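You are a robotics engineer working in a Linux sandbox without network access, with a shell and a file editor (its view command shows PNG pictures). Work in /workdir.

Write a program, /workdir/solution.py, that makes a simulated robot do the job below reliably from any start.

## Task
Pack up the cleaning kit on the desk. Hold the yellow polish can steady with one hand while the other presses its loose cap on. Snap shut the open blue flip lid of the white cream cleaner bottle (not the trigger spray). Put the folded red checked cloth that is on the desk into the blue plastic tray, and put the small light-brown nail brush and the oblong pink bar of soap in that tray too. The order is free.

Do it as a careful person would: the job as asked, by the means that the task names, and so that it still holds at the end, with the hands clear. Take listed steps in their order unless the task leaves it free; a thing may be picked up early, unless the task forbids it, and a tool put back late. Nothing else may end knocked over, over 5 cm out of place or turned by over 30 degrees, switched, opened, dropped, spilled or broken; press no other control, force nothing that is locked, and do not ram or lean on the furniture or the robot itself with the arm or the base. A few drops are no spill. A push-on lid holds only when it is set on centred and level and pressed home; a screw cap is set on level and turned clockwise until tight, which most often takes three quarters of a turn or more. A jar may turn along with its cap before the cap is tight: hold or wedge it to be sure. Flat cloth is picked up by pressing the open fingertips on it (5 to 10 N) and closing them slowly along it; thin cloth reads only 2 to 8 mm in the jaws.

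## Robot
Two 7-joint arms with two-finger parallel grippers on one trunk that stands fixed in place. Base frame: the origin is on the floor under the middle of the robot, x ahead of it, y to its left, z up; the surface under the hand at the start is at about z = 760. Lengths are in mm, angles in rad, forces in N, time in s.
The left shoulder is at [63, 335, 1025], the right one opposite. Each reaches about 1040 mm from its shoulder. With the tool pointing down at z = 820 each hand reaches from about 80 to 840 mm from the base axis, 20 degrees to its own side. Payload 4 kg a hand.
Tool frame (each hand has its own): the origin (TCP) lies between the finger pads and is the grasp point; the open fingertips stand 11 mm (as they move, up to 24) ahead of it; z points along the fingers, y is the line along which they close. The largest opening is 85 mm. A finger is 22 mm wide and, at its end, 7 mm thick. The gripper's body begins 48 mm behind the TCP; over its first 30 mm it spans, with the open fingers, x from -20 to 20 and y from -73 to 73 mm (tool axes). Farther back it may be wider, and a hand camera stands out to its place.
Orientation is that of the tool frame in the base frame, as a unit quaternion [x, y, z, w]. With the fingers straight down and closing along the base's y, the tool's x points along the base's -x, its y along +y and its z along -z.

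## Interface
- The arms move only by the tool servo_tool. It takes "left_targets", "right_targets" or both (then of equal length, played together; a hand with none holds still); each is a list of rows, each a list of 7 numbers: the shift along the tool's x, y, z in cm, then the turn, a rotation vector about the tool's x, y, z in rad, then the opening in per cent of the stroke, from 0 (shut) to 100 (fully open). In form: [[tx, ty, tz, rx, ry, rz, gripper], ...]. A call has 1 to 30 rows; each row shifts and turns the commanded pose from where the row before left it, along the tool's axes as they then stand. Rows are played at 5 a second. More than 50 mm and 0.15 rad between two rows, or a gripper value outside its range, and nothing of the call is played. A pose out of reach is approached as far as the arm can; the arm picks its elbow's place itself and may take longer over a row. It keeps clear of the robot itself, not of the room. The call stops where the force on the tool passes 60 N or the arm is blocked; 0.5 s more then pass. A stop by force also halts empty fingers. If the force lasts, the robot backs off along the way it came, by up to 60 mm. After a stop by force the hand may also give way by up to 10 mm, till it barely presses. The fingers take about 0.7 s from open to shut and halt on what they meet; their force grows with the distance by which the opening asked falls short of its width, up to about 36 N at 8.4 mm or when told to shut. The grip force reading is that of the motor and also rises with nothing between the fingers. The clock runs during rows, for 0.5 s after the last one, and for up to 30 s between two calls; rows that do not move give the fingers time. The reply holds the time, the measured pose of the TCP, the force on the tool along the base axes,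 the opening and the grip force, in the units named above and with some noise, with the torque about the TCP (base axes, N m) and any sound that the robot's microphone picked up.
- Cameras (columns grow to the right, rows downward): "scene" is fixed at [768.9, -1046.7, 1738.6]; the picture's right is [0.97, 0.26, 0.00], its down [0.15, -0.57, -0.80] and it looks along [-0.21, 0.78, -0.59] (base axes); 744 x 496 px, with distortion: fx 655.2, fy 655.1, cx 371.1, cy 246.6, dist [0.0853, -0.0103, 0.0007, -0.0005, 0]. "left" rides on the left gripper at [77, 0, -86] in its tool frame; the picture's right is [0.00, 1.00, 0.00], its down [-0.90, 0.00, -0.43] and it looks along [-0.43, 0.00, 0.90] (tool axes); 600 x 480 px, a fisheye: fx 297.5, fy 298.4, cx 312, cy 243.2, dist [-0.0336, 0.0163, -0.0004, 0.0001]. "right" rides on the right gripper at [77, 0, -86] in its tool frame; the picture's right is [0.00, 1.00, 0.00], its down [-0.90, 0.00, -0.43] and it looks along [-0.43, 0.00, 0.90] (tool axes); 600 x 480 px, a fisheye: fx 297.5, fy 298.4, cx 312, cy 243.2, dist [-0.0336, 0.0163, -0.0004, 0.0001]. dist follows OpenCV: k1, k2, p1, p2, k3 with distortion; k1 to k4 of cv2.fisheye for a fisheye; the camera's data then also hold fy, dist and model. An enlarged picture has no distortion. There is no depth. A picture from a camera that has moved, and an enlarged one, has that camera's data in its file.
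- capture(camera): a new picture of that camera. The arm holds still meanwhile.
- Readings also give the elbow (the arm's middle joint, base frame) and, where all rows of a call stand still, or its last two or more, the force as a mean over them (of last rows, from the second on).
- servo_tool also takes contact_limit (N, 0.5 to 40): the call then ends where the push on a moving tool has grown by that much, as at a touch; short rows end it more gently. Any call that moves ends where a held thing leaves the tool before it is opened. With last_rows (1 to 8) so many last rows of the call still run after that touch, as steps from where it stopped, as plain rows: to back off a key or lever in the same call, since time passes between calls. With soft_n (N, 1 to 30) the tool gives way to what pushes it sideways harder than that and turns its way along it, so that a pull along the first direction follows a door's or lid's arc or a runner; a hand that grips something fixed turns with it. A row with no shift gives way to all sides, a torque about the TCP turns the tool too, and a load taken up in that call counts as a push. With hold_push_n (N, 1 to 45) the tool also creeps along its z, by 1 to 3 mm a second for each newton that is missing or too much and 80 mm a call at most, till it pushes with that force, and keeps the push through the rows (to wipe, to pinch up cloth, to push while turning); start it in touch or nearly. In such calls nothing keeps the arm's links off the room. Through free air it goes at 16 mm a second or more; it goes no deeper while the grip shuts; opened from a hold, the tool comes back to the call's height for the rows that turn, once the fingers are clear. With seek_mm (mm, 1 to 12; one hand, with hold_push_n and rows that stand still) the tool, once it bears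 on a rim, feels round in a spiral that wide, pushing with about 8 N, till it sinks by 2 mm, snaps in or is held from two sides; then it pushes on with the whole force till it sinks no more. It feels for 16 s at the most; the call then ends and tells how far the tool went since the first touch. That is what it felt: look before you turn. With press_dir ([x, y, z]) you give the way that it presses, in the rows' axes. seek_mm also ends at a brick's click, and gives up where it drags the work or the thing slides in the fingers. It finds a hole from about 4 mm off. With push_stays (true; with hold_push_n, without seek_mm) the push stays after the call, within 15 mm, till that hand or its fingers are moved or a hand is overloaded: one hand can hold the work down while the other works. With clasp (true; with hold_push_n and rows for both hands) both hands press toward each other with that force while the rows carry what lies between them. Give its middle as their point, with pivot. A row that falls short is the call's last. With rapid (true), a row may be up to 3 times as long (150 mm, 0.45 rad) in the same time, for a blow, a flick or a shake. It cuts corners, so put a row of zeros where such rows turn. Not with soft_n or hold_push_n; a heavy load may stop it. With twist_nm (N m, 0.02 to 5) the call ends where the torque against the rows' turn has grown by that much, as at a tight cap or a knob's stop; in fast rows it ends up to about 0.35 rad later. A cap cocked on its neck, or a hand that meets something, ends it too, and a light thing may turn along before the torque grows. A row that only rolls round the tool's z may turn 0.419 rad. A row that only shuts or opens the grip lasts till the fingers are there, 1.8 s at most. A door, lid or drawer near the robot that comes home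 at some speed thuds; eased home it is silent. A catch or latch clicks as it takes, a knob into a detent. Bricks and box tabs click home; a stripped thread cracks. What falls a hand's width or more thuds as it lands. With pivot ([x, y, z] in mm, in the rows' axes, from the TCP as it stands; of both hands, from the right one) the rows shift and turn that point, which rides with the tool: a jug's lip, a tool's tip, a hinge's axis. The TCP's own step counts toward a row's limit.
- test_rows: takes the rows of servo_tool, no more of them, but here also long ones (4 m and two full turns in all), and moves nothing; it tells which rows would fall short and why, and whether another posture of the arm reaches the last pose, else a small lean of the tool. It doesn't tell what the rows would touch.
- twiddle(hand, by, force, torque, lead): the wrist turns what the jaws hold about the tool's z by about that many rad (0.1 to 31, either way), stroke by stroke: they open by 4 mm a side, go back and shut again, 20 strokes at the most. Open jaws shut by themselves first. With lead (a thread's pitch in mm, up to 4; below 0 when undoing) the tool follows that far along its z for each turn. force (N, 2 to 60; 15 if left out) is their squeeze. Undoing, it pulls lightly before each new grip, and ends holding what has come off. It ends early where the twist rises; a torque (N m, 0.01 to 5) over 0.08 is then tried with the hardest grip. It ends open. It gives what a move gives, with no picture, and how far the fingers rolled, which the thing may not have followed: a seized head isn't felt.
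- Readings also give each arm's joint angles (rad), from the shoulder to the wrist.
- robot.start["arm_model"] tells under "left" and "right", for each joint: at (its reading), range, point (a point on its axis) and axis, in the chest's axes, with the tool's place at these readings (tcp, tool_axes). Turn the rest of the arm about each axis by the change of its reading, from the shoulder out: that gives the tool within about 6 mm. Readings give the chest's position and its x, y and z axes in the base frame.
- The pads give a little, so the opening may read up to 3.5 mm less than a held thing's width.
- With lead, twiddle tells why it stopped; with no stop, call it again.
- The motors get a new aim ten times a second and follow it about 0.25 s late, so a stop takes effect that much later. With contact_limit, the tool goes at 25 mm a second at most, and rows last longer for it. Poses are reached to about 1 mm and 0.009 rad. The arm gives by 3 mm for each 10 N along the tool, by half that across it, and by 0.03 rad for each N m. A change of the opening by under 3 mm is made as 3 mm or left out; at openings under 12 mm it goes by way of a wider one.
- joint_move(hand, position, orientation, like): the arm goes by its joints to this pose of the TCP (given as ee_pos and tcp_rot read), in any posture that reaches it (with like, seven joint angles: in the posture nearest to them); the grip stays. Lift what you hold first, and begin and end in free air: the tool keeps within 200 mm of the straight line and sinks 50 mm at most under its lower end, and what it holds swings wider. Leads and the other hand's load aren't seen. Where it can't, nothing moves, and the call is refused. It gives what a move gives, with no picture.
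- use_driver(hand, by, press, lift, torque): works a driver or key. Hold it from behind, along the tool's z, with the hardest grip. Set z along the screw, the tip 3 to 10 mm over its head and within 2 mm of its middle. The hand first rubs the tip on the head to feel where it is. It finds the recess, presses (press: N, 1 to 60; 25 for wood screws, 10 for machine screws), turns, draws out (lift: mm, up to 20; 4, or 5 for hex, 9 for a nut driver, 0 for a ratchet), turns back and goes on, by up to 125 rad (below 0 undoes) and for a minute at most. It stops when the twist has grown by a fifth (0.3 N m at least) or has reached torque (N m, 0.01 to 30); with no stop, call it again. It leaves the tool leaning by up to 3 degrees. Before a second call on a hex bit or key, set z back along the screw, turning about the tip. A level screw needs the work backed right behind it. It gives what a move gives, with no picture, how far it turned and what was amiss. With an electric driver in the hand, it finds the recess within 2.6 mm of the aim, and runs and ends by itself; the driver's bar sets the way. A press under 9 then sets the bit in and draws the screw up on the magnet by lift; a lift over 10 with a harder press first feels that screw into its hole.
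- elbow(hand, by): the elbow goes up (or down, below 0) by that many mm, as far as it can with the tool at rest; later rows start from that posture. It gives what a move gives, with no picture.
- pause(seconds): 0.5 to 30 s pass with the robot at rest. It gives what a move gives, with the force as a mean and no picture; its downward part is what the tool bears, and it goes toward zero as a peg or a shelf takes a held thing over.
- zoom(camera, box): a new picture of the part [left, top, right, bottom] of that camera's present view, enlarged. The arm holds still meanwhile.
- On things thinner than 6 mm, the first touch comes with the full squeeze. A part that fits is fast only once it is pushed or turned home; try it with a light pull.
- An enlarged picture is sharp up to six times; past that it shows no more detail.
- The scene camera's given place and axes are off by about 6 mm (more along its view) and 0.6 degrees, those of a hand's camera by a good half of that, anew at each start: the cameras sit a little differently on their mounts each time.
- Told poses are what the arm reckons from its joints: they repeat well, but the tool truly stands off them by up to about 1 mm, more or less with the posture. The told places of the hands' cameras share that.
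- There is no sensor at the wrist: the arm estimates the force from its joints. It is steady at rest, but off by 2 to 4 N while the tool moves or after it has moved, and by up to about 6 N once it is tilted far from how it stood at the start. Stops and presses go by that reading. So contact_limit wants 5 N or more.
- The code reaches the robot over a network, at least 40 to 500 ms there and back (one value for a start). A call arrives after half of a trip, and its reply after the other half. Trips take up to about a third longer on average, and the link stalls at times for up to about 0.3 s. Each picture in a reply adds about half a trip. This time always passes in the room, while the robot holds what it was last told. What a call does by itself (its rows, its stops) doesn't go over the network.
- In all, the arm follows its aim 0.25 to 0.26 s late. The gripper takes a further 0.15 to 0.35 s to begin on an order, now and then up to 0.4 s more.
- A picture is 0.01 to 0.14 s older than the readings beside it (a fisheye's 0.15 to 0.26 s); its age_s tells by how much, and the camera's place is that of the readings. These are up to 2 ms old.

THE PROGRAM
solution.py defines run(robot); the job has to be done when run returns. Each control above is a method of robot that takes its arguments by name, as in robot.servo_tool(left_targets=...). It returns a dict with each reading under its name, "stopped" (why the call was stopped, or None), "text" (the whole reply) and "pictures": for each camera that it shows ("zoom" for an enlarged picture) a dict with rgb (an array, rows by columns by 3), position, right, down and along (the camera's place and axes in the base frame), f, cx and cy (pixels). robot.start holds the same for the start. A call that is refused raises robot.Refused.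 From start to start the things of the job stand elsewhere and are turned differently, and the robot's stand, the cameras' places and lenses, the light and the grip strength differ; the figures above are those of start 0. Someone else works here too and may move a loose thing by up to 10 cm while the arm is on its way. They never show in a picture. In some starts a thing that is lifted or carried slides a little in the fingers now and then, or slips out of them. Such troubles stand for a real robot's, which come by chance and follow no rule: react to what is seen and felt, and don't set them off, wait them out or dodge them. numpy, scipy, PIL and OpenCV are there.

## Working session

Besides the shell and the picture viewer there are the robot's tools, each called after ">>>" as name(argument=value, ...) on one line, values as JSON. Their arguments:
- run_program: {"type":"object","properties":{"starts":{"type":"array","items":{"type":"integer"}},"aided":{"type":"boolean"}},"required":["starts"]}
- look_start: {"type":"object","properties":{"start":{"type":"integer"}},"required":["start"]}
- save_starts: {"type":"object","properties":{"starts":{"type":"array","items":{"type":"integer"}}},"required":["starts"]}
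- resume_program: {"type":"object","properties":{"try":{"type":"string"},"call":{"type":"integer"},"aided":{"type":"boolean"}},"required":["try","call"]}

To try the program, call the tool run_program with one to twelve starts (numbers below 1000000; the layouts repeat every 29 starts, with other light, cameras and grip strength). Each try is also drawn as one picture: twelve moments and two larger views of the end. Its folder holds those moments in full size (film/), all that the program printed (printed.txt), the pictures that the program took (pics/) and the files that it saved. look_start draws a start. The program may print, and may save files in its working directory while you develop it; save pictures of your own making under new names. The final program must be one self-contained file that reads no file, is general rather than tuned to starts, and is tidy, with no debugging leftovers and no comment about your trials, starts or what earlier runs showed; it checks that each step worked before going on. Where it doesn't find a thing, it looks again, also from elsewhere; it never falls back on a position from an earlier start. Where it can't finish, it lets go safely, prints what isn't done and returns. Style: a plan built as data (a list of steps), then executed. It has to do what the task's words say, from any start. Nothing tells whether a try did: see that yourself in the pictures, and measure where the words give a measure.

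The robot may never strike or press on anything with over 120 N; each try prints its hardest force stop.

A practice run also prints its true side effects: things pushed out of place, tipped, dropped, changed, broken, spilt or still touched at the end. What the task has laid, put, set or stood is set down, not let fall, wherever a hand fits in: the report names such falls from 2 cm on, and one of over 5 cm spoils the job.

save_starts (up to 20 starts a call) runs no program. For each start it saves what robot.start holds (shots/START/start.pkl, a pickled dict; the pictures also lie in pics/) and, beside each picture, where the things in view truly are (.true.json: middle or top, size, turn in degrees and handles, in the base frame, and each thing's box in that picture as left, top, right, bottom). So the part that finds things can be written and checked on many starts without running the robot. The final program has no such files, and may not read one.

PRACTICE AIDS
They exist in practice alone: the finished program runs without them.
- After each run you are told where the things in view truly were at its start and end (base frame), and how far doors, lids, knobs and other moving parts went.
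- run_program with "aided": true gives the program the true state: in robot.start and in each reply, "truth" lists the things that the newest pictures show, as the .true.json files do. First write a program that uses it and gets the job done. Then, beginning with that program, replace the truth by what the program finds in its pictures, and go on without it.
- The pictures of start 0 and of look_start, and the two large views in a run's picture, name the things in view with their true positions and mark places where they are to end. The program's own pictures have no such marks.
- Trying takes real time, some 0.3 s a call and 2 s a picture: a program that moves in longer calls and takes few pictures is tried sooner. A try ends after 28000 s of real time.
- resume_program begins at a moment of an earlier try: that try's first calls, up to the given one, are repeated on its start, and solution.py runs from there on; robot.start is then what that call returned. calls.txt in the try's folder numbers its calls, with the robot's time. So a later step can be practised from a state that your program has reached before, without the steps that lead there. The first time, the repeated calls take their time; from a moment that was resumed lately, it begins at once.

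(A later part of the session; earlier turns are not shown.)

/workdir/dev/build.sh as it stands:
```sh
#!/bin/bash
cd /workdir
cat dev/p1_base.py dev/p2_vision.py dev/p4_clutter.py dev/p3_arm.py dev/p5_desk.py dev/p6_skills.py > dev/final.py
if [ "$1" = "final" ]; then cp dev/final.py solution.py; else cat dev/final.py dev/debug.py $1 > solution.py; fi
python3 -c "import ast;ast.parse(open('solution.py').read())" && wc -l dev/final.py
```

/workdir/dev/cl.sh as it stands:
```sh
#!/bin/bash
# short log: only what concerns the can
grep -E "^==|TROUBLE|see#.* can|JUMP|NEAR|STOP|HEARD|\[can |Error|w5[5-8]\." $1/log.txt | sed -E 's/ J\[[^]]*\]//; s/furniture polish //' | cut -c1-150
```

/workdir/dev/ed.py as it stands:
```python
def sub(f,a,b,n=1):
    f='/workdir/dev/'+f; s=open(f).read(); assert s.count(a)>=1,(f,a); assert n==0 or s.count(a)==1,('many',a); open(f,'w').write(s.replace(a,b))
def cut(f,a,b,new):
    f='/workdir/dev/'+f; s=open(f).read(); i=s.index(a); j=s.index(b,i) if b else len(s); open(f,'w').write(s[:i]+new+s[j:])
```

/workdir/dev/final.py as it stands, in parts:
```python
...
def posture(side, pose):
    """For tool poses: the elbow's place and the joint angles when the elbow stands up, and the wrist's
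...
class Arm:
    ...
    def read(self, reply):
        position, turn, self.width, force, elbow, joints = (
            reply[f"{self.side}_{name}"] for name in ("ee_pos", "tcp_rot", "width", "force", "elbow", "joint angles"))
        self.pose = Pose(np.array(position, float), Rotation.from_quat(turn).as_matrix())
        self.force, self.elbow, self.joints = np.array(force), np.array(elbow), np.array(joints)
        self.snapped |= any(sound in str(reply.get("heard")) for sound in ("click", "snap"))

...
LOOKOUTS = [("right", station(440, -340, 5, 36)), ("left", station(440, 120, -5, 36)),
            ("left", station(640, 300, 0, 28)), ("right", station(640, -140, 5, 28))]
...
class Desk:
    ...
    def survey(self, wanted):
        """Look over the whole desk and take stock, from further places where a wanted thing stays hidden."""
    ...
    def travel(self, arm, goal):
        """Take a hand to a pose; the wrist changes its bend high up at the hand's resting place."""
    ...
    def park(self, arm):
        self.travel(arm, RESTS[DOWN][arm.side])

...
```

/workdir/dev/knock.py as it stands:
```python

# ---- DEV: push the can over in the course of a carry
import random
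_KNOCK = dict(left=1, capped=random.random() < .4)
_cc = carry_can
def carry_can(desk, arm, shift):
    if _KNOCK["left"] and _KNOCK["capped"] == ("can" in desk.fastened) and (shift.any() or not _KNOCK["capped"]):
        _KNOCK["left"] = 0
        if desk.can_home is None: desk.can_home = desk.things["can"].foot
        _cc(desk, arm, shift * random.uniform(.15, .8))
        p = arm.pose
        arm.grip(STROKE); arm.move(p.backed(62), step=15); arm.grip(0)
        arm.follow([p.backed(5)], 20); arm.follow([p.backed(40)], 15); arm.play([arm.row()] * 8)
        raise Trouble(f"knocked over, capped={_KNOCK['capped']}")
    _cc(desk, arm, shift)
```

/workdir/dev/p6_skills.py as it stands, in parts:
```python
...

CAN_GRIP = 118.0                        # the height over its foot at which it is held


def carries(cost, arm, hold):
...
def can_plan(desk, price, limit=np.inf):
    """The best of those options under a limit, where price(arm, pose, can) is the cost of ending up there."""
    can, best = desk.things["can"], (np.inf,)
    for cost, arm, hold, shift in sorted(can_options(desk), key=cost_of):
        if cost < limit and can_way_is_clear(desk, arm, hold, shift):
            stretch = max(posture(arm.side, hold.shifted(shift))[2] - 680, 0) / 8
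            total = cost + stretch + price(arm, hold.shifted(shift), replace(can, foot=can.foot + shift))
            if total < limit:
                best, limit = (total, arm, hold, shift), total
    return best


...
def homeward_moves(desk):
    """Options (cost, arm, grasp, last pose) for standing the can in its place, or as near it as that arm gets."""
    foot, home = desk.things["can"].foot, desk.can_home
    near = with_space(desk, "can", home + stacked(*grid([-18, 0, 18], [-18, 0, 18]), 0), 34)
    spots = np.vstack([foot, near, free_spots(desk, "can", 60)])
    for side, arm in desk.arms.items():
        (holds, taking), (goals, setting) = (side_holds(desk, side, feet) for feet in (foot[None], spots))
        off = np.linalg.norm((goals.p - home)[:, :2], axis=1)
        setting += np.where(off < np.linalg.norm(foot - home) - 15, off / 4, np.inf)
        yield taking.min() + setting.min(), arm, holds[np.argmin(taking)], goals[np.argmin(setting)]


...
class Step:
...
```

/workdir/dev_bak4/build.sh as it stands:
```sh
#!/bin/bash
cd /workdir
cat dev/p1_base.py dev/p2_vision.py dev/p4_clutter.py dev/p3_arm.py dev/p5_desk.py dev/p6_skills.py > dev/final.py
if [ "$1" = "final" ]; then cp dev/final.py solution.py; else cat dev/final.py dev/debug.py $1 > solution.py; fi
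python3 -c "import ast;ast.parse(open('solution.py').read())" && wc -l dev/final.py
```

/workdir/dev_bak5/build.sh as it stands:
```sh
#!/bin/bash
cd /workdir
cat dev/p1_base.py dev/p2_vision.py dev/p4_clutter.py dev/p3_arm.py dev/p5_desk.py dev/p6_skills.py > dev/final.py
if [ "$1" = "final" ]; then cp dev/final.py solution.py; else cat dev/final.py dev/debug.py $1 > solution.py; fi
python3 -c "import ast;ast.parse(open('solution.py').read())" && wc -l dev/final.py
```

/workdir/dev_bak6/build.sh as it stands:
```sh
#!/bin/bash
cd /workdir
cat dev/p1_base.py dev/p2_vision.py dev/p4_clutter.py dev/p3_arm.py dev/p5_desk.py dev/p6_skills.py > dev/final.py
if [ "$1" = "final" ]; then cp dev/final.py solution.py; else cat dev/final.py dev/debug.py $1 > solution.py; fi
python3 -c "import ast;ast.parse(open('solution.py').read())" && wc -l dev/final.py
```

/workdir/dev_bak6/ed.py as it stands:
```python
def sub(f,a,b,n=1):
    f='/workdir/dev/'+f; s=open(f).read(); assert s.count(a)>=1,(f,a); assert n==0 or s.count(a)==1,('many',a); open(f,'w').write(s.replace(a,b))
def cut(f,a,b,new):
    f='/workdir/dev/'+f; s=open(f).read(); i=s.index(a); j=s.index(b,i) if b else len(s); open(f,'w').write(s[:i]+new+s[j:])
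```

```bash
cd /workdir && cmp solution.py final_v4.py; awk '/^#16[0-9] /{f=1} f' runs/059_start804/log.txt | sed -n '1,62p' | cut -c1-170
```

```text
#160 t376 l 3 [943.9,171.1,847.8] [22,45] F[1,-2,-3] w56.9 J[0.7,0.4,-0.1,0.9,-0.8]   [can [13,1,27] t90]
   JUMP#160-161 lid [1055,214,838] [1055,217,829] 111.0 111.0 89
#161 t377 l 1 [943,173.8,837.2] [22,45] F[2,-1,-6] w56.9 J[0.7,0.4,-0.1,0.8,-0.8]   [can [13,0,26] t89]
   JUMP#161-162 lid [1055,217,829] [822,309,833] 111.0 149.0 90
#162 t380 l 10 [761.1,206,842.7] [60,45] F[1,-1,-6] w56.9 J[1,0.9,-0.2,1.1,-1.4]   [can [12,1,26] t90]
   JUMP#162-163 lid [822,309,833] [823,311,788] 149.0 149.0 90
#163 t385 l 18 6 [761.9,207.8,798.4] [60,45] F[1,-1,-5] w56.9 J[1,0.9,-0.2,1,-1.5] STOP r18 touch  [can [12,1,27] t90]
#164 t386 l 2 [761.7,207.6,798.5] [60,45] F[2,-1,-3] w85.3 J[1,0.9,-0.2,1,-1.5]   [can [13,0,27] t90]
#165 t388 l 6 [730.4,152.4,862.6] [60,45] F[1,0,-2] w85.3 J[1,0.9,-0.1,1.2,-1.5]   
#166 t391 l 11 [690.9,135.8,903.8] [-7,12] F[2,-2,0] w85.3 J[0.3,1.1,-0.2,1,-0.1]   
#168 t394 l 4 [706.6,248.8,902.1] [-7,12] F[2,-1,-1] w85.3 J[0.3,1.2,-0.2,1,0.2]   
#170 t396 l 4 [720.3,364,902.5] [-7,12] F[1,-1,-1] w85.3 J[0.2,1.1,-0.3,1,0.4]   
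   see#171 can 3 [782,242] 149 tip1 q0.87 err[6,10] z789 tilt90
#172 t407 l 17 [769.3,262,885.6] [-120,0] F[1,-1,-0] w85.3 J[-0.2,0.8,0.1,1.2,2]   
#173 t412 l 19 14 [785.4,252.2,796.4] [-121,-0] F[2,-0,-2] w85.3 J[-0.2,0.8,0.1,1,2]   
#174 t414 l 2 [785.3,252.7,797.3] [-121,-0] F[1,-0,-2] w56.9 J[-0.2,0.8,0.1,1,2]   
   JUMP#174-175 lid [823,311,788] [822,312,832] 150.0 149.0 90
#175 t415 l 3 [785.2,252.9,840.3] [-121,-1] F[1,-1,-4] w56.9 J[-0.2,0.8,0.1,1.1,2]   [can [23,-1,8] t90]
   JUMP#175-176 lid [822,312,832] [501,281,995] 149.0 100.0 1
#176 t419 l 15 [494.5,273.6,925.5] [-132,-90] F[3,1,-8] w56.9 J[0.9,2.1,1,0.7,0.4]   [can [22,-1,8] t1]
   JUMP#176-177 lid [501,281,995] [500,281,950] 100.0 100.0 1
#177 t424 l 19 6 [494,273.7,880.5] [-132,-90] F[4,0,-6] w56.9 J[0.9,2.1,0.9,0.7,0.3] STOP r18 touch  [can [22,-0,9] t1]
#178 t425 l 2 [494.7,273.8,880.5] [-132,-90] F[3,1,-6] w85.3 J[0.9,2.1,0.9,0.7,0.3]   [can [23,-1,8] t0]
#179 t427 l 6 [434.8,206.2,880.7] [-132,-90] F[3,0,-5] w85.3 J[0.7,2,0.8,1,0.4]   
#180 t433 l 25 [476.2,145.4,1061.7] [23,12] F[-0,-1,-1] w85.3 J[1.3,1.6,-0.4,1.3,-0.5]   
#182 t435 l 5 [426.2,288.6,1062.9] [-7,12] F[-0,-2,-1] w85.3 J[1.3,1.9,0.2,1.1,-0.2]   
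#184 t437 l 5 [508.2,417.5,1062] [-36,12] F[1,-1,-0] w85.3 J[1.7,1.5,0.5,1.3,0.4]   
   see#185 can 3 [501,279] 0  q0.66 err[-0,0] z857 tilt0
#186 t442 l 5 [539,479.8,1131.1] [-5,14] F[1,-1,-2] w85.3 J[1.9,1.3,0.4,1.4,0.1]   
#187 t449 l swing [539.3,480.4,1130] [-5,14] F[1,-1,-1] w85.3 J[0,1.3,-0.1,1.4,0.5]   
#188 t456 r swing [699.7,-380.4,1129.4] [-4,88] F[4,-2,-2] w85.3 J[-0,2.2,0,-1,-0]   
#189 t462 r 21 [448.5,207.2,888.9] [54,85] F[4,-2,-2] w85.3 J[-0.3,2.1,0.1,-1.5,0.3]   
   see#190 can 1 [499,277] 0  q0.82 err[-2,-2] z857 tilt0
   edge can [497.2,274.1,921.5] err [-3.8,-4.9,1.5]
#191 t466 r 8 14 [470.6,238,881.8] [54,85] F[2,-2,-2] w85.3 J[-0.3,2,0.1,-1.4,0.3]   
   see#192 can 1 [500,278] 0  q0.81 err[-1,-1] z857 tilt0
   edge can [497.3,273.9,921.5] err [-3.7,-5.1,1.5]
#193 t468 r 9 14 [496.9,273.7,876.8] [54,85] F[2,-4,-4] w85.3 J[-0.3,1.8,0.1,-1.3,0.3]   
#194 t470 r 2 [497.3,273.7,878.4] [55,85] F[2,-1,-2] w56.9 J[-0.3,1.8,0.1,-1.3,0.3]   
   JUMP#194-195 lid [501,278,950] [502,278,994] 100.0 100.0 0
#195 t472 r 3 [497.7,274.1,922.6] [54,85] F[3,-2,-6] w56.9 J[-0.3,1.9,0,-1.2,0.3]   [can [-20,0,7] t0]
   JUMP#195-196 lid [502,278,994] [924,213,974] 100.0 78.0 1
#196 t476 r 19 [917.4,210.3,903.2] [32,84] F[4,-2,-4] w56.9 J[-0.2,0.5,0,-0.3,0.2]   [can [-21,1,7] t1]
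   JUMP#196-197 lid [924,213,974] [923,210,951] 78.0 78.0 2
#197 t478 r 2 [915.1,206.6,878.8] [32,83] F[4,-1,-4] w56.9 J[-0.2,0.5,0,-0.3,0.2] STOP r2 the arm was blocked  [can [-19,0,7] t2]
TROUBLE the right hand was stopped: r2 the arm was blocked
== let_go left cpu58
== let_go right cpu58
== put_back right cpu58
   JUMP#197-198 lid [923,210,951] [499,277,996] 78.0 100.0 1
#198 t482 r 18 [496.2,273.6,924.2] [54,85] F[4,-2,-6] w56.5 J[-0.3,1.9,0,-1.2,0.3]   [can [-20,1,7] t1]
   JUMP#198-199 lid [499,277,996] [500,277,950] 100.0 100.0 1
#199 t487 r 19 6 [496.6,273.5,878.1] [54,85] F[4,-3,-3] w56.5 J[-0.3,1.8,0.1,-1.3,0.3] STOP r18 touch  [can [-20,0,7] t1]
#200 t488 r 2 [496.7,273.5,878.1] [55,85] F[3,-3,-3] w76.7 J[-0.3,1.8,0.1,-1.3,0.3]   [can [-19,-0,8] t0]
#201 t490 r 7 [444.1,199.9,885.8] [54,85] F[3,-1,-4] w76.7 J[-0.3,2.1,0.1,-1.5,0.3]   
#202 t492 r 2 [444,200.1,885.8] [54,85] F[3,-1,-4] w85.3 J[-0.3,2.1,0.1,-1.6,0.3]   
== carry_out leave the can standing in its place cpu58
#203 t498 r 21 [699.6,-379.9,1131.5] [-4,88] F[4,0,-4] w85.3 J[-0,2.2,0,-1,0]   
#204 t505 r swing [539.8,-479.3,1129.7] [5,14] F[2,1,-1] w85.3 J[0,1.3,-0.1,1.4,0.5]   
#205 t508 r 5 [440.1,-339.6,1130.8] [5,36] F[4,-1,-2] w85.3 J[-0.1,2,-0.2,0.8,0.4]   
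#207 t511 l 11 [439.3,119,1130.6] [-5,36] F[2,-1,-3] w85.3 J[-0.6,1.8,0.4,0.9,-0.8]   
#208 t513 l swing [439.6,120.9,1130.6] [-5,36] F[2,-1,-2] w85.3 J[-0.1,1.8,0.5,0.9,-0.9]   
```

View /workdir/runs/059_start804/film.png

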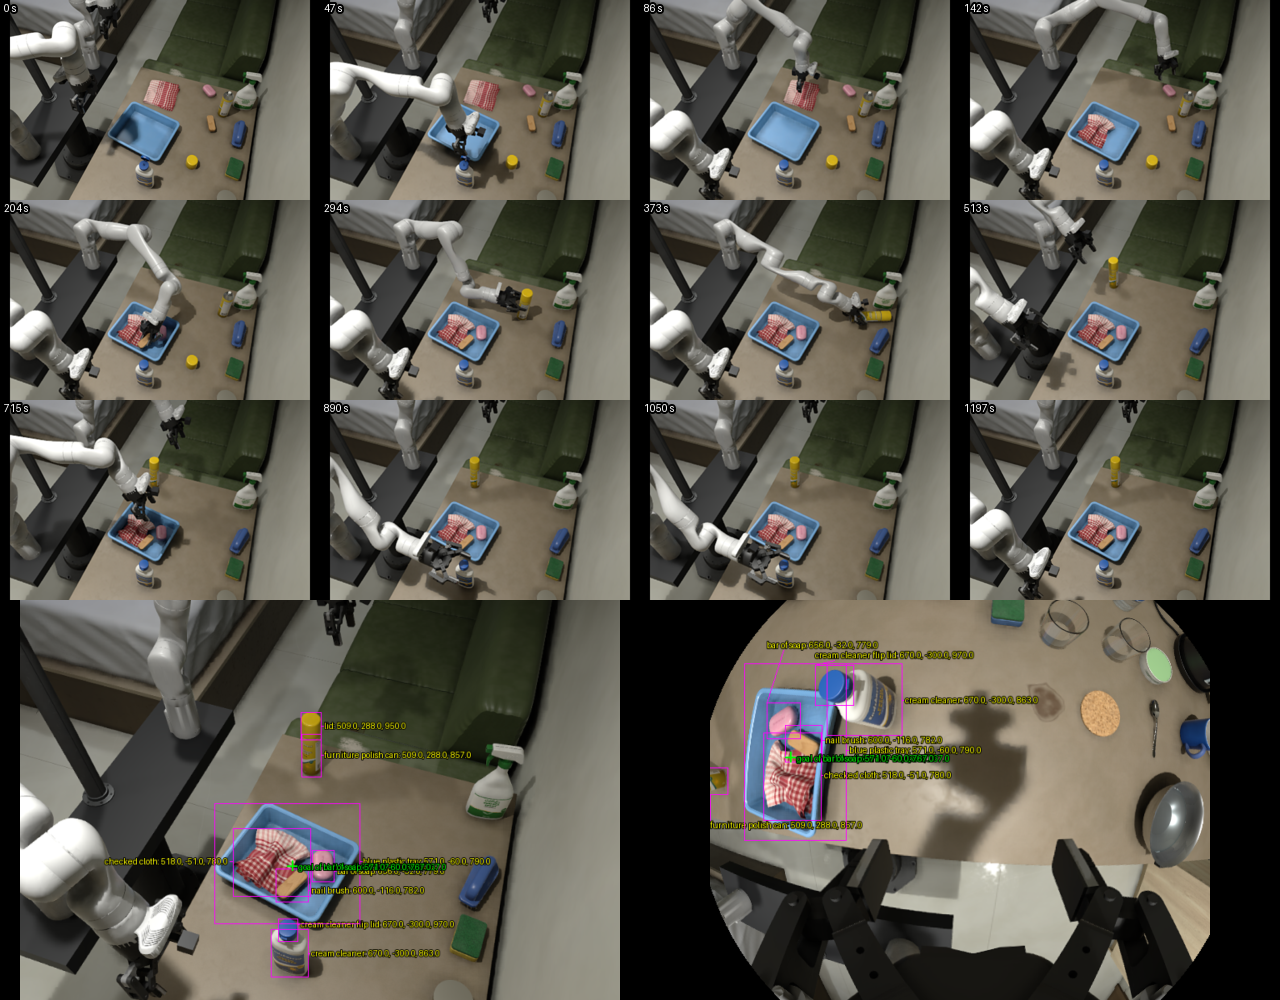

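```bash
cd /workdir; cat > /tmp/e.py <<'EOF'
exec(open('/workdir/dev/ed.py').read())
F='p6_skills.py'
sub(F,'''CAN_GRIP = 118.0                        # the height over its foot at which it is held
''','''CAN_GRIP = 118.0                        # the height over its foot at which it is held
EASY_REACH = 680                        # with the wrist farther out, the arm holds a load less well
''')
sub(F,'''[2] - 680, 0) / 8''','''[2] - EASY_REACH, 0) / 8''')
sub(F,'''        setting += np.where(off < np.linalg.norm(foot - home) - 15, off / 4, np.inf)
''','''        useful = (off < np.linalg.norm(foot - home) - 15) & (posture(side, goals)[2] < EASY_REACH)
        setting += np.where(useful, off / 4, np.inf)
''')
EOF
python3 /tmp/e.py; cat > dev/k2.py <<'EOF'

# ---- DEV: only the way home of a capped can
def _prep(desk):
    desk.fastened.add("can"); desk.handled.add("can"); desk.can_home=np.array([938.,210,760])
    desk.park(desk.arms["left"]); desk.park(desk.arms["right"])
    for side, pose in LOOKOUTS[:2]: desk.travel(desk.arms[side],pose)
    desk.survey(("can","tray","bottle"))
PLAN=[Step("prep",(),_prep,lambda d:d.clutter is not None),PLAN[-1]]
EOF
dev/build.sh dev/k2.py
```

```text
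1957 dev/final.py
```

>>> resume_program(try="059_start804", call=187, aided=true)

```text
start 804: the program ran to its end; ended at 628 s after 68 calls; force stops 0; side effects: none; picture: runs/060_start804/film.png
truly, at the start (base frame, mm): furniture polish can middle [938.0, 210.0, 857.0], turned -104.0 degrees; cream cleaner flip lid middle [670.0, -280.0, 987.0], turned to 80.0 degrees (shut 0.0, open 150.0); checked cloth middle [568.0, 227.0, 765.0], its own corners [[665.0, 131.0, 761.0], [653.0, 131.0, 768.0], [668.0, 173.0, 766.0], [664.0, 148.0, 764.0]], 25% lying open; blue plastic tray middle [571.0, -60.0, 790.0], turned 80.0 degrees; nail brush middle [891.0, 111.0, 777.0], turned 112.0 degrees; bar of soap middle [831.0, 337.0, 775.0], turned -42.0 degrees; cream cleaner middle [670.0, -300.0, 863.0], turned 0.0 degrees
truly, at the end (base frame, mm): furniture polish can middle [941.0, 208.0, 857.0], turned -51.0 degrees; cream cleaner flip lid middle [670.0, -300.0, 970.0], turned to -0.0 degrees (shut 0.0, open 150.0); checked cloth middle [518.0, -51.0, 780.0], its own corners [[469.0, -106.0, 765.0], [441.0, -116.0, 768.0], [442.0, -111.0, 787.0], [431.0, -108.0, 777.0]], 18% lying open; blue plastic tray middle [571.0, -60.0, 790.0], turned 80.0 degrees; nail brush middle [600.0, -116.0, 782.0], turned 67.0 degrees; bar of soap middle [656.0, -32.0, 779.0], turned -70.0 degrees; cream cleaner middle [670.0, -300.0, 863.0], turned 0.0 degrees
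truly, parts that move: cream cleaner flip lid turns from 0 (shut) to 150 (open) degrees: 80 at the start, 0 to 80 on the way, -0 at the end; spray bottle trigger turns from 0 (shut) to 20 (open) degrees: -0 at the start, -0 to -0 on the way, -0 at the end; middle desk drawer slides from 0 (shut) to 380 (open) mm: 0 at the start, 0 to 0 on the way, 0 at the end; left desk drawer slides from 0 (shut) to 380 (open) mm: 0 at the start, 0 to 0 on the way, 0 at the end
All done.
```

```bash
cd /workdir && cp final_v4.py solution.py; dev/cl.sh runs/060_start804 | head -50; for s in 807 730 753; do echo $s; dev/cl.sh runs/059_start$s | sed -n '/knocked/,$p' | grep -E "NEAR|JUMP.*(sponge|spray)|w5[5-8].*STOP|HEARD" | head -12; done
```

```text
== carry_out prep cpu1
   see#9 can 4 [500,278] 0  q0.80 err[-1,-1] z857 tilt0
== carry_out leave the can standing in its place cpu11
   see#16 can 3 [500,279] 0  q0.67 err[-1,-0] z857 tilt0
   see#21 can 1 [500,277] 0  q0.83 err[-1,-2] z857 tilt0
   see#23 can 1 [499,278] 0  q0.83 err[-2,-1] z857 tilt0
#25 t512 r 2 [496.8,274.3,878.5] [54,85] F[3,-1,-2] w56.9   
   JUMP#25-26 lid [501,279,950] [500,279,994] 100.0 100.0 0
#26 t513 r 3 [496,273.8,923] [54,85] F[4,-2,-8] w56.9   [can [-20,0,8] t0]
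   JUMP#26-27 lid [500,279,994] [826,202,995] 100.0 69.0 0
#27 t517 r 14 [820.3,200,923.9] [23,85] F[3,-1,-7] w56.9   [can [-20,0,8] t0]
   JUMP#27-28 lid [826,202,995] [826,202,950] 69.0 69.0 0
#28 t522 r 18 6 [820,200.5,878.5] [23,85] F[3,-1,-3] w56.9 STOP r18 touch  [can [-20,1,8] t0]
#29 t523 r 2 [819.2,200.1,878.6] [23,85] F[3,-2,-3] w85.3   [can [-21,1,8] t0]
   see#38 can 3 [825,202] 0  q0.84 err[-0,0] z857 tilt0
== carry_out leave the can standing in its place cpu21
   see#45 can 3 [826,204] 0  q0.70 err[1,2] z857 tilt0
   see#50 can 1 [829,202] 0  q0.81 err[4,0] z857 tilt0
   see#52 can 1 [830,201] 0  q0.80 err[5,-1] z857 tilt0
#54 t591 l 2 [824.2,202.3,877.8] [-9,85] F[3,-1,-5] w56.5   
   JUMP#54-55 lid [826,201,950] [826,201,994] 69.0 69.0 0
#55 t593 l 3 [824.2,202.5,922.3] [-9,85] F[3,-1,-8] w56.5   [can [-20,1,3] t0]
   JUMP#55-56 lid [826,201,994] [939,208,995] 69.0 70.0 0
#56 t595 l 5 [937.4,209,923.4] [-8,85] F[3,-1,-8] w56.5   [can [-20,1,3] t0]
   JUMP#56-57 lid [939,208,995] [941,208,950] 70.0 70.0 0
#57 t599 l 18 6 [939.8,209.1,877.7] [-8,85] F[4,-0,-5] w56.5 STOP r18 touch  [can [-20,1,3] t0]
#58 t601 l 2 [938.6,208.6,878] [-8,85] F[5,-0,-5] w85.3   [can [-21,0,4] t0]
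   see#67 can 3 [941,208] 0  q0.75 err[-0,0] z857 tilt0
== park left cpu32
== park right cpu32
807
#183 t476 l 18 6 [487.1,-337.3,796.8] [-60,30] F[-2,0,0] w56.4 STOP r18 touch  [can [17,-0,20] t90]
   NEAR#195 r can 6 ball21
   NEAR#196 r can 6 ball21
#199 t523 r 18 6 [500.4,-350.7,878] [-90,45] F[-2,2,-5] w56.4 STOP r18 touch  [can [-8,0,20] t0]
#229 t604 r 15 6 [502.7,-359.8,959.8] [-30,22] F[-0,1,3] w55.9 STOP r15 touch  [cap [-6,1,7] t2]
#231 t608 r 6 20 [503.1,-359.6,957.8] [-30,22] F[-5,-0,17] w55.9  HEARD snap [cap [-5,1,6] t0]
#237 t620 l 6 6 [558.6,-302.1,878.4] [-58,85] F[1,0,2] w56.4 STOP r6 touch  [can [-20,1,4] t0]
   NEAR#237 l tray 7 ball26
   NEAR#238 l tray 7 ball26
   NEAR#239 l tray 8 ball26
#258 t688 l 18 6 [908.2,36.4,878.1] [-19,85] F[0,-1,0] w55.9 STOP r18 touch  [can [-20,-0,4] t0]
730
   NEAR#167 l can 2 ball26
   NEAR#168 l can 2 ball26
#173 t419 l 18 6 [828.6,164.5,798.2] [30,45] F[2,-0,-1] w56.8 STOP r18 touch  [can [-23,-2,-8] t90]
#187 t458 l 18 6 [699,248.6,878.1] [-84,90] F[-1,-1,1] w56.8 STOP r18 touch  [can [-20,-0,10] t1]
#206 t506 l 18 6 [923.7,212.2,877.9] [-8,85] F[0,-0,1] w56.3 STOP r18 touch  [can [-20,0,3] t0]
753
   NEAR#140 l can 2 ball21
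   NEAR#141 l can 2 ball21
#144 t328 l 18 6 [805.2,217,797.2] [60,45] F[-1,1,1] w56.9 STOP r18 touch  [can [13,-1,26] t90]
#159 t371 l 18 6 [700.4,248.8,881.2] [96,-90] F[-4,-1,2] w56.4 STOP r17 touch  [can [23,-0,6] t1]
#188 t432 r 15 6 [699.9,242,959] [45,39] F[0,-0,2] w56.4 STOP r15 touch  [cap [-5,0,6] t0]
#190 t435 r 6 20 [700.3,242.8,957.7] [45,40] F[-4,-3,18] w56.4  HEARD snap [cap [-6,0,5] t0]
   NEAR#195 l can -40 ball20
#196 t453 l 6 6 [936.1,180.6,878.6] [16,85] F[-3,0,2] w56.9 STOP r6 touch  [can [-20,-1,5] t0]
```

```bash
cd /workdir && dev/build.sh dev/knock.py
```

```text
1957 dev/final.py
```

>>> run_program(starts=[744,741,787,803,805,809], aided=true)

```text
start 744: the program ran to its end; ended at 545 s after 214 calls; force stops 0; side effects: none; picture: runs/061_start744/film.png
truly, at the start (base frame, mm): furniture polish can middle [845.0, 128.0, 857.0], turned 99.0 degrees; cream cleaner flip lid middle [620.0, -280.0, 987.0], turned to 80.0 degrees (shut 0.0, open 150.0); checked cloth middle [518.0, 227.0, 765.0], its own corners [[615.0, 131.0, 761.0], [603.0, 131.0, 768.0], [618.0, 173.0, 766.0], [614.0, 148.0, 764.0]], 25% lying open; blue plastic tray middle [469.0, -95.0, 790.0], turned 104.0 degrees; nail brush middle [869.0, -39.0, 777.0], turned -40.0 degrees; bar of soap middle [691.0, 283.0, 775.0], turned 29.0 degrees; cream cleaner middle [620.0, -300.0, 863.0], turned 0.0 degrees
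truly, at the end (base frame, mm): furniture polish can middle [845.0, 127.0, 857.0], turned 45.0 degrees; cream cleaner flip lid middle [620.0, -300.0, 970.0], turned to -0.0 degrees (shut 0.0, open 150.0); checked cloth middle [517.0, -78.0, 780.0], its own corners [[514.0, -149.0, 766.0], [492.0, -125.0, 765.0], [466.0, -160.0, 782.0], [451.0, -162.0, 781.0]], 18% lying open; blue plastic tray middle [469.0, -95.0, 790.0], turned 104.0 degrees; nail brush middle [411.0, -172.0, 781.0], turned -122.0 degrees; bar of soap middle [387.0, -93.0, 779.0], turned 14.0 degrees; cream cleaner middle [620.0, -300.0, 863.0], turned 0.0 degrees
truly, parts that move: cream cleaner flip lid turns from 0 (shut) to 150 (open) degrees: 80 at the start, -0 to 80 on the way, -0 at the end; spray bottle trigger turns from 0 (shut) to 20 (open) degrees: -0 at the start, -0 to -0 on the way, -0 at the end; left desk drawer slides from 0 (shut) to 380 (open) mm: 0 at the start, 0 to 0 on the way, 0 at the end
#139 knocked over, capped=True
All done.

start 741: the program ran to its end; ended at 487 s after 207 calls; force stops 0; side effects: none; picture: runs/061_start741/film.png
truly, at the start (base frame, mm): furniture polish can middle [847.0, -73.0, 857.0], turned -43.0 degrees; cream cleaner flip lid middle [570.0, -280.0, 987.0], turned to 80.0 degrees (shut 0.0, open 150.0); checked cloth middle [468.0, 227.0, 765.0], its own corners [[565.0, 131.0, 761.0], [553.0, 131.0, 768.0], [568.0, 173.0, 766.0], [564.0, 148.0, 764.0]], 25% lying open; blue plastic tray middle [503.0, -94.0, 790.0], turned -79.0 degrees; nail brush middle [661.0, 162.0, 777.0], turned -171.0 degrees; bar of soap middle [687.0, 292.0, 775.0], turned 58.0 degrees; cream cleaner middle [570.0, -300.0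, 863.0], turned 0.0 degrees
truly, at the end (base frame, mm): furniture polish can middle [848.0, -73.0, 857.0], turned 55.0 degrees; cream cleaner flip lid middle [570.0, -300.0, 970.0], turned to -0.0 degrees (shut 0.0, open 150.0); checked cloth middle [450.0, -105.0, 779.0], its own corners [[426.0, -192.0, 765.0], [423.0, -184.0, 768.0], [392.0, -178.0, 773.0], [402.0, -188.0, 766.0]], 18% lying open; blue plastic tray middle [503.0, -94.0, 790.0], turned -79.0 degrees; nail brush middle [566.0, -130.0, 781.0], turned 102.0 degrees; bar of soap middle [572.0, -47.0, 779.0], turned -19.0 degrees; cream cleaner middle [570.0, -300.0, 863.0], turned 0.0 degrees; spray bottle trigger middle [894.0, 294.0, 985.0], turned to -0.0 degrees (shut 0.0, open 20.0); tumbler middle [770.0, -630.0, 806.0], turned 0.0 degrees
truly, parts that move: cream cleaner flip lid turns from 0 (shut) to 150 (open) degrees: 80 at the start, -0 to 80 on the way, -0 at the end; spray bottle trigger turns from 0 (shut) to 20 (open) degrees: -0 at the start, -0 to -0 on the way, -0 at the end
#135 knocked over, capped=True
All done.

start 787: the program ran to its end; ended at 547 s after 206 calls; force stops 0; side effects: none; picture: runs/061_start787/film.png
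truly, at the start (base frame, mm): furniture polish can middle [798.0, 111.0, 857.0], turned -116.0 degrees; cream cleaner flip lid middle [570.0, -280.0, 987.0], turned to 80.0 degrees (shut 0.0, open 150.0); checked cloth middle [468.0, 227.0, 765.0], its own corners [[565.0, 131.0, 761.0], [553.0, 131.0, 768.0], [568.0, 173.0, 766.0], [564.0, 148.0, 764.0]], 25% lying open; blue plastic tray middle [483.0, -66.0, 790.0], turned 168.0 degrees; nail brush middle [722.0, 5.0, 777.0], turned -56.0 degrees; bar of soap middle [769.0, 200.0, 775.0], turned -178.0 degrees; cream cleaner middle [570.0, -300.0, 863.0], turned 0.0 degrees
truly, at the end (base frame, mm): furniture polish can middle [801.0, 114.0, 857.0], turned -76.0 degrees; cream cleaner flip lid middle [570.0, -300.0, 970.0], turned to -0.0 degrees (shut 0.0, open 150.0); checked cloth middle [486.0, -25.0, 780.0], its own corners [[555.0, -47.0, 765.0], [554.0, -63.0, 766.0], [557.0, -91.0, 769.0], [558.0, -83.0, 765.0]], 17% lying open; blue plastic tray middle [483.0, -66.0, 790.0], turned 169.0 degrees; nail brush middle [415.0, -128.0, 781.0], turned -41.0 degrees; bar of soap middle [505.0, -154.0, 779.0], turned 109.0 degrees; cream cleaner middle [570.0, -300.0, 863.0], turned 0.0 degrees; tumbler middle [770.0, -630.0, 806.0], turned 0.0 degrees
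truly, parts that move: cream cleaner flip lid turns from 0 (shut) to 150 (open) degrees: 80 at the start, -0 to 80 on the way, -0 at the end; spray bottle trigger turns from 0 (shut) to 20 (open) degrees: -0 at the start, -0 to -0 on the way, -0 at the end
#61 the soap is not quite where it was
#77 knocked over, capped=False
All done.

start 803: the program ran to its end; ended at 536 s after 210 calls; force stops 0; side effects: none; picture: runs/061_start803/film.png
truly, at the start (base frame, mm): furniture polish can middle [689.0, -108.0, 857.0], turned 90.0 degrees; cream cleaner flip lid middle [620.0, -280.0, 987.0], turned to 80.0 degrees (shut 0.0, open 150.0); checked cloth middle [518.0, 227.0, 765.0], its own corners [[615.0, 131.0, 761.0], [603.0, 131.0, 768.0], [618.0, 173.0, 766.0], [614.0, 148.0, 764.0]], 25% lying open; blue plastic tray middle [419.0, -110.0, 790.0], turned -180.0 degrees; nail brush middle [820.0, 330.0, 777.0], turned -77.0 degrees; bar of soap middle [705.0, 284.0, 775.0], turned -157.0 degrees; cream cleaner middle [620.0, -300.0, 863.0], turned 0.0 degrees
truly, at the end (base frame, mm): furniture polish can middle [695.0, -121.0, 857.0], turned -150.0 degrees; cream cleaner flip lid middle [620.0, -300.0, 970.0], turned to -0.0 degrees (shut 0.0, open 150.0); checked cloth middle [418.0, -59.0, 781.0], its own corners [[485.0, -85.0, 765.0], [483.0, -85.0, 766.0], [490.0, -122.0, 771.0], [486.0, -131.0, 767.0]], 16% lying open; blue plastic tray middle [419.0, -110.0, 790.0], turned -180.0 degrees; nail brush middle [360.0, -188.0, 781.0], turned -134.0 degrees; bar of soap middle [439.0, -193.0, 779.0], turned 91.0 degrees; cream cleaner middle [620.0, -300.0, 863.0], turned 0.0 degrees; lid middle [695.0, -121.0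, 950.0], turned 46.0 degrees
truly, parts that move: cream cleaner flip lid turns from 0 (shut) to 150 (open) degrees: 80 at the start, -0 to 80 on the way, -0 at the end; spray bottle trigger turns from 0 (shut) to 20 (open) degrees: -0 at the start, -0 to -0 on the way, -0 at the end; left desk drawer slides from 0 (shut) to 380 (open) mm: 0 at the start, 0 to 0 on the way, 0 at the end
#115 knocked over, capped=False
All done.

start 805: the program ran to its end; ended at 540 s after 229 calls; force stops 0; side effects: none; picture: runs/061_start805/film.png
truly, at the start (base frame, mm): furniture polish can middle [804.0, 39.0, 857.0], turned 119.0 degrees; cream cleaner flip lid middle [620.0, -280.0, 987.0], turned to 80.0 degrees (shut 0.0, open 150.0); checked cloth middle [518.0, 227.0, 765.0], its own corners [[615.0, 131.0, 761.0], [603.0, 131.0, 768.0], [618.0, 173.0, 766.0], [614.0, 148.0, 764.0]], 25% lying open; blue plastic tray middle [473.0, -94.0, 790.0], turned 86.0 degrees; nail brush middle [823.0, 189.0, 777.0], turned 157.0 degrees; bar of soap middle [693.0, 291.0, 775.0], turned 57.0 degrees
truly, at the end (base frame, mm): furniture polish can middle [806.0, 39.0, 857.0], turned 4.0 degrees; cream cleaner flip lid middle [620.0, -300.0, 970.0], turned to -0.0 degrees (shut 0.0, open 150.0); checked cloth middle [419.0, -85.0, 779.0], its own corners [[379.0, -151.0, 766.0], [368.0, -124.0, 765.0], [340.0, -140.0, 781.0], [341.0, -143.0, 769.0]], 18% lying open; blue plastic tray middle [473.0, -94.0, 790.0], turned 86.0 degrees; nail brush middle [556.0, -36.0, 781.0], turned -139.0 degrees; bar of soap middle [554.0, -118.0, 779.0], turned -5.0 degrees; cream cleaner middle [620.0, -300.0, 863.0], turned 0.0 degrees
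truly, parts that move: cream cleaner flip lid turns from 0 (shut) to 150 (open) degrees: 80 at the start, -0 to 80 on the way, -0 at the end; spray bottle trigger turns from 0 (shut) to 20 (open) degrees: -0 at the start, -0 to -0 on the way, -0 at the end
#64 the left hand was stopped: r10 the held thing left the tool
#143 knocked over, capped=False
All done.

start 809: the program ran to its end; ended at 568 s after 230 calls; force stops 0; side effects: none; picture: runs/061_start809/film.png
truly, at the start (base frame, mm): furniture polish can middle [929.0, -95.0, 857.0], turned 93.0 degrees; cream cleaner flip lid middle [670.0, -230.0, 987.0], turned to 80.0 degrees (shut 0.0, open 150.0); checked cloth middle [568.0, 277.0, 765.0], its own corners [[665.0, 181.0, 761.0], [653.0, 181.0, 768.0], [668.0, 223.0, 766.0], [664.0, 198.0, 764.0]], 25% lying open; blue plastic tray middle [600.0, -55.0, 790.0], turned 89.0 degrees; nail brush middle [781.0, 121.0, 777.0], turned -179.0 degrees; bar of soap middle [797.0, 281.0, 775.0], turned -25.0 degrees
truly, at the end (base frame, mm): furniture polish can middle [931.0, -94.0, 857.0], turned -53.0 degrees; cream cleaner flip lid middle [670.0, -250.0, 970.0], turned to -0.0 degrees (shut 0.0, open 150.0); checked cloth middle [541.0, -48.0, 781.0], its own corners [[568.0, -153.0, 772.0], [527.0, -98.0, 765.0], [485.0, -116.0, 768.0], [476.0, -97.0, 765.0]], 15% lying open; blue plastic tray middle [600.0, -55.0, 790.0], turned 89.0 degrees; nail brush middle [663.0, -113.0, 781.0], turned 134.0 degrees; bar of soap middle [680.0, -35.0, 779.0], turned -16.0 degrees; cream cleaner middle [670.0, -250.0, 863.0], turned 0.0 degrees
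truly, parts that move: cream cleaner flip lid turns from 0 (shut) to 150 (open) degrees: 80 at the start, -0 to 80 on the way, -0 at the end; spray bottle trigger turns from 0 (shut) to 20 (open) degrees: -0 at the start, -0 to -0 on the way, -0 at the end; left desk drawer slides from 0 (shut) to 380 (open) mm: 0 at the start, 0 to 0 on the way, 0 at the end
#156 knocked over, capped=True
All done.
```

```bash
cd /workdir && cp final_v4.py solution.py
```

```text
(no output)
```

```bash
cd /workdir && dev/build.sh final && cp solution.py final_v5.py && (python3 -m pyflakes solution.py 2>&1 | head); awk 'length>120' solution.py; python3 - <<'EOF'
import ast,re
s=open('/workdir/solution.py').read(); t=ast.parse(s)
names=[n.name for n in ast.walk(t) if isinstance(n,(ast.FunctionDef,ast.ClassDef))]+[x.id for n in t.body if isinstance(n,ast.Assign) for tt in n.targets for x in ast.walk(tt) if isinstance(x,ast.Name)]
print('unused:',[n for n in names if len(re.findall(r'\b'+n+r'\b',s))<2])
print('file io:',re.findall(r'\bopen\(|pickle|imread|truth|print\(.*',s))
EOF
diff final_v4.py final_v5.py | grep -v '^---' | cut -c1-125 | awk '/^[0-9]/{print; next} /^</{print}' | head -150
```

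```text
1957 dev/final.py
python3.13: No module named pyflakes
unused: ['__getitem__']
file io: ['print(trouble)', 'print("Not done: " + "; ".join(undone) if undone else "All done.")']
130c130
<          "can": (57, 57, 195), "cap": (57, 57, 52), "bottle": (46, 80, 205)}
147a148,152
151c156
<         return np.abs(TIPS[self.tipped]) @ (self.extent or SIZES[self.kind])
175c180
<         return self.middle + (points - SIZES[self.kind][2] / 2 * UP) @ (self.axes @ TIPS[self.tipped]).T
203a209
210,211c216,217
< # A part is all in its thing's colour, partly so, white or grey, or holds other things.
< PLAIN, MIXED, PALE, ROOMY = (1, 0, 0, 0), (0, 1, 0, 0), (0, 0, 1, 0), (0, 0, 0, 1)
213a220
225a233,234
252c261
<     if thing.kind == "can":
311a321,324
444c457
<         self.origin, self.far = view.origin, np.linalg.norm(middle - view.origin)
465a479,480
493,494c508,510
< STANCES = {"soap": [(1, 180)], "brush": [(1, 360), (2, 180), (3, 360)], "cap": [(1, 180)]}   # after a fall: tip, yaws
< LEVERS = {"tray": 130, "soap": 35, "brush": 35, "cap": 28, "bottle": 25}
498c514,515
<           "can": [(yellow, 28, 152, 1), (white, 12, 178, 0)]}
538a556,564
544c570,571
<     quality = (shares[0] * shares[2]) ** 0.5 if thing.kind in ("can", "bottle") else shares[0]
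567c594
< def first_guesses(kind, foot, fallen):
573,574c600,601
<     return [[Thing(kind, foot, rad(yaw), tipped=tipped) for yaw in range(first, min(first + 90, yaws), 15)]
<             for tipped, yaws in stances for first in range(0, yaws, 90)]
577c604
< def find(kind, views, others=(), near=None, fallen=False):
579c606,607
<     xs, ys = ((250, 1080), (-620, 600)) if near is None else [(c - 150, c + 150) for c in near.foot[:2]]
582c610,611
<     starts = [(first_guesses(kind, foot, fallen), 0) for foot in likely_places(kind, views, others, xs, ys)]
584c613
<         starts.insert(0, ([[near]] + (first_guesses(kind, near.foot, fallen) if fallen else []), 0.15))
588,589c617,619
<         guesses = [max(group, key=lambda t: match(t, windows)) for group in groups]
<         thing = max((fitted(guess, windows, (10, 4)) for guess in guesses), key=lambda t: match(t, windows))
874c904,905
< SAGS = {"soap": 28, "brush": 72, "cap": 25, "cloth": 20}   # how much lower it may hang once it has slid or swung
920c951,952
<         thing = find(kind, views, others, near, fallen=kind in self.handled and len(views) > 1)
965,966c997,1000
<         for kind in KINDS[2:] if "can" in self.fastened else KINDS:
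<             self.note(kind, views, self.things.get(kind))
1144a1179,1209
1172a1238
1179a1246,1252
1182c1255
<     foot, options = desk.things["can"].foot, []
1186,1188c1259
<         headings = bearing(side, foot) + rad(np.arange(-72, 73, 12))
<         holds = turned_about(foot + CAN_GRIP * UP, facing(headings, rad(85)))
<         costs = desk.rate(side, approach(holds, 120), STROKE, ("can",), wrist=LEVEL)
1199c1270
<             stretch = max(posture(arm.side, hold.shifted(shift))[2] - 680, 0) / 8
1222a1294,1297
1229c1304
<     desk.things["can"] = Thing("can", np.array([*arm.pose.p[:2], DESK]))
1240c1315
<     desk.things["can"] = Thing("can", np.array([*arm.pose.p[:2], DESK]))
1244a1320,1326
1245a1328,1332
1258c1345
<     if choice[0] < 3 or "can" not in desk.things:
1282c1369,1370
<     pitch, heading, aside = grid(rad([0, 15, 30, 45]), rad(np.arange(0, 360, 15)), [0, -9, 9])
1288c1376
<             cost += desk.rate(side, [tops.raised(60)], STROKE) + pitch + np.abs(aside) / 6
1302c1390
<     shifts = far[:, None] * spin(2, way)[..., 0]
1305c1393
<     rolls = (np.abs(np.cos(way - thing.yaw)) > 0.55) & (kind == "cap" and thing.tipped > 0)
1311c1399
<     pressing = {"hold_push_n": 7, "press_dir": (-UP @ arm.pose.R).tolist()}
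1326a1415,1496
1532,1536c1702,1703
< def free_spots(desk):
<     """Places for the middle of the cap that have room round them."""
<     spots = level(DESK + CAP_TURN, (420, 860), (-400, 420), 40).reshape(-1, 3)
<     room = desk.clearance(stacked(*spots.T, 0)[:, None], ("cap",))
<     return spots[(room > 75) & (desk.clutter.edge_distance(spots) > 90)]
1564,1569d1730
< def take_cap(desk, arm, grasp):
<     desk.close_in(arm, "cap", grasp, (90, 45))
<     arm.grip(CAP_SQUEEZE)
<     lift(desk, arm, desk.things["cap"], 45)
< 
< 
1575,1581c1736
<     desk.park(desk.other(arm))
<     take_cap(desk, arm, grasp)
<     desk.travel(arm, goal.raised(45))
<     lower_to_touch(arm, goal.p[2] + 3)
<     check_hold(arm, "cap")
<     release(arm, STROKE)
<     arm.move(arm.pose.backed(90), step=15)
1595c1750
<         closed = move_cap(desk, free_spots(desk), QUARTER_TURNS, closed)
1627c1782
<     cap, spots, costs = desk.things["cap"], free_spots(desk), []
1701a1857
1714c1870
<     take_cap(desk, capper, grasp)
1718,1721c1874
<     if desk.can_home is not None:
<         shifts = np.linspace(desk.can_home - desk.things["can"].foot, 0, 8)
<         carry_can(desk, holder, next(each for each in shifts if can_way_is_clear(desk, holder, holder.pose, each, 4)))
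<     desk.things["cap"] = Thing("cap", desk.things["can"].foot + CAP_SEAT * UP)
1741c1894
<     if arm.held == "can":
1746a1900
1748c1902
<         arm.move(arm.pose.raised(70), step=15)
1770a1925
```

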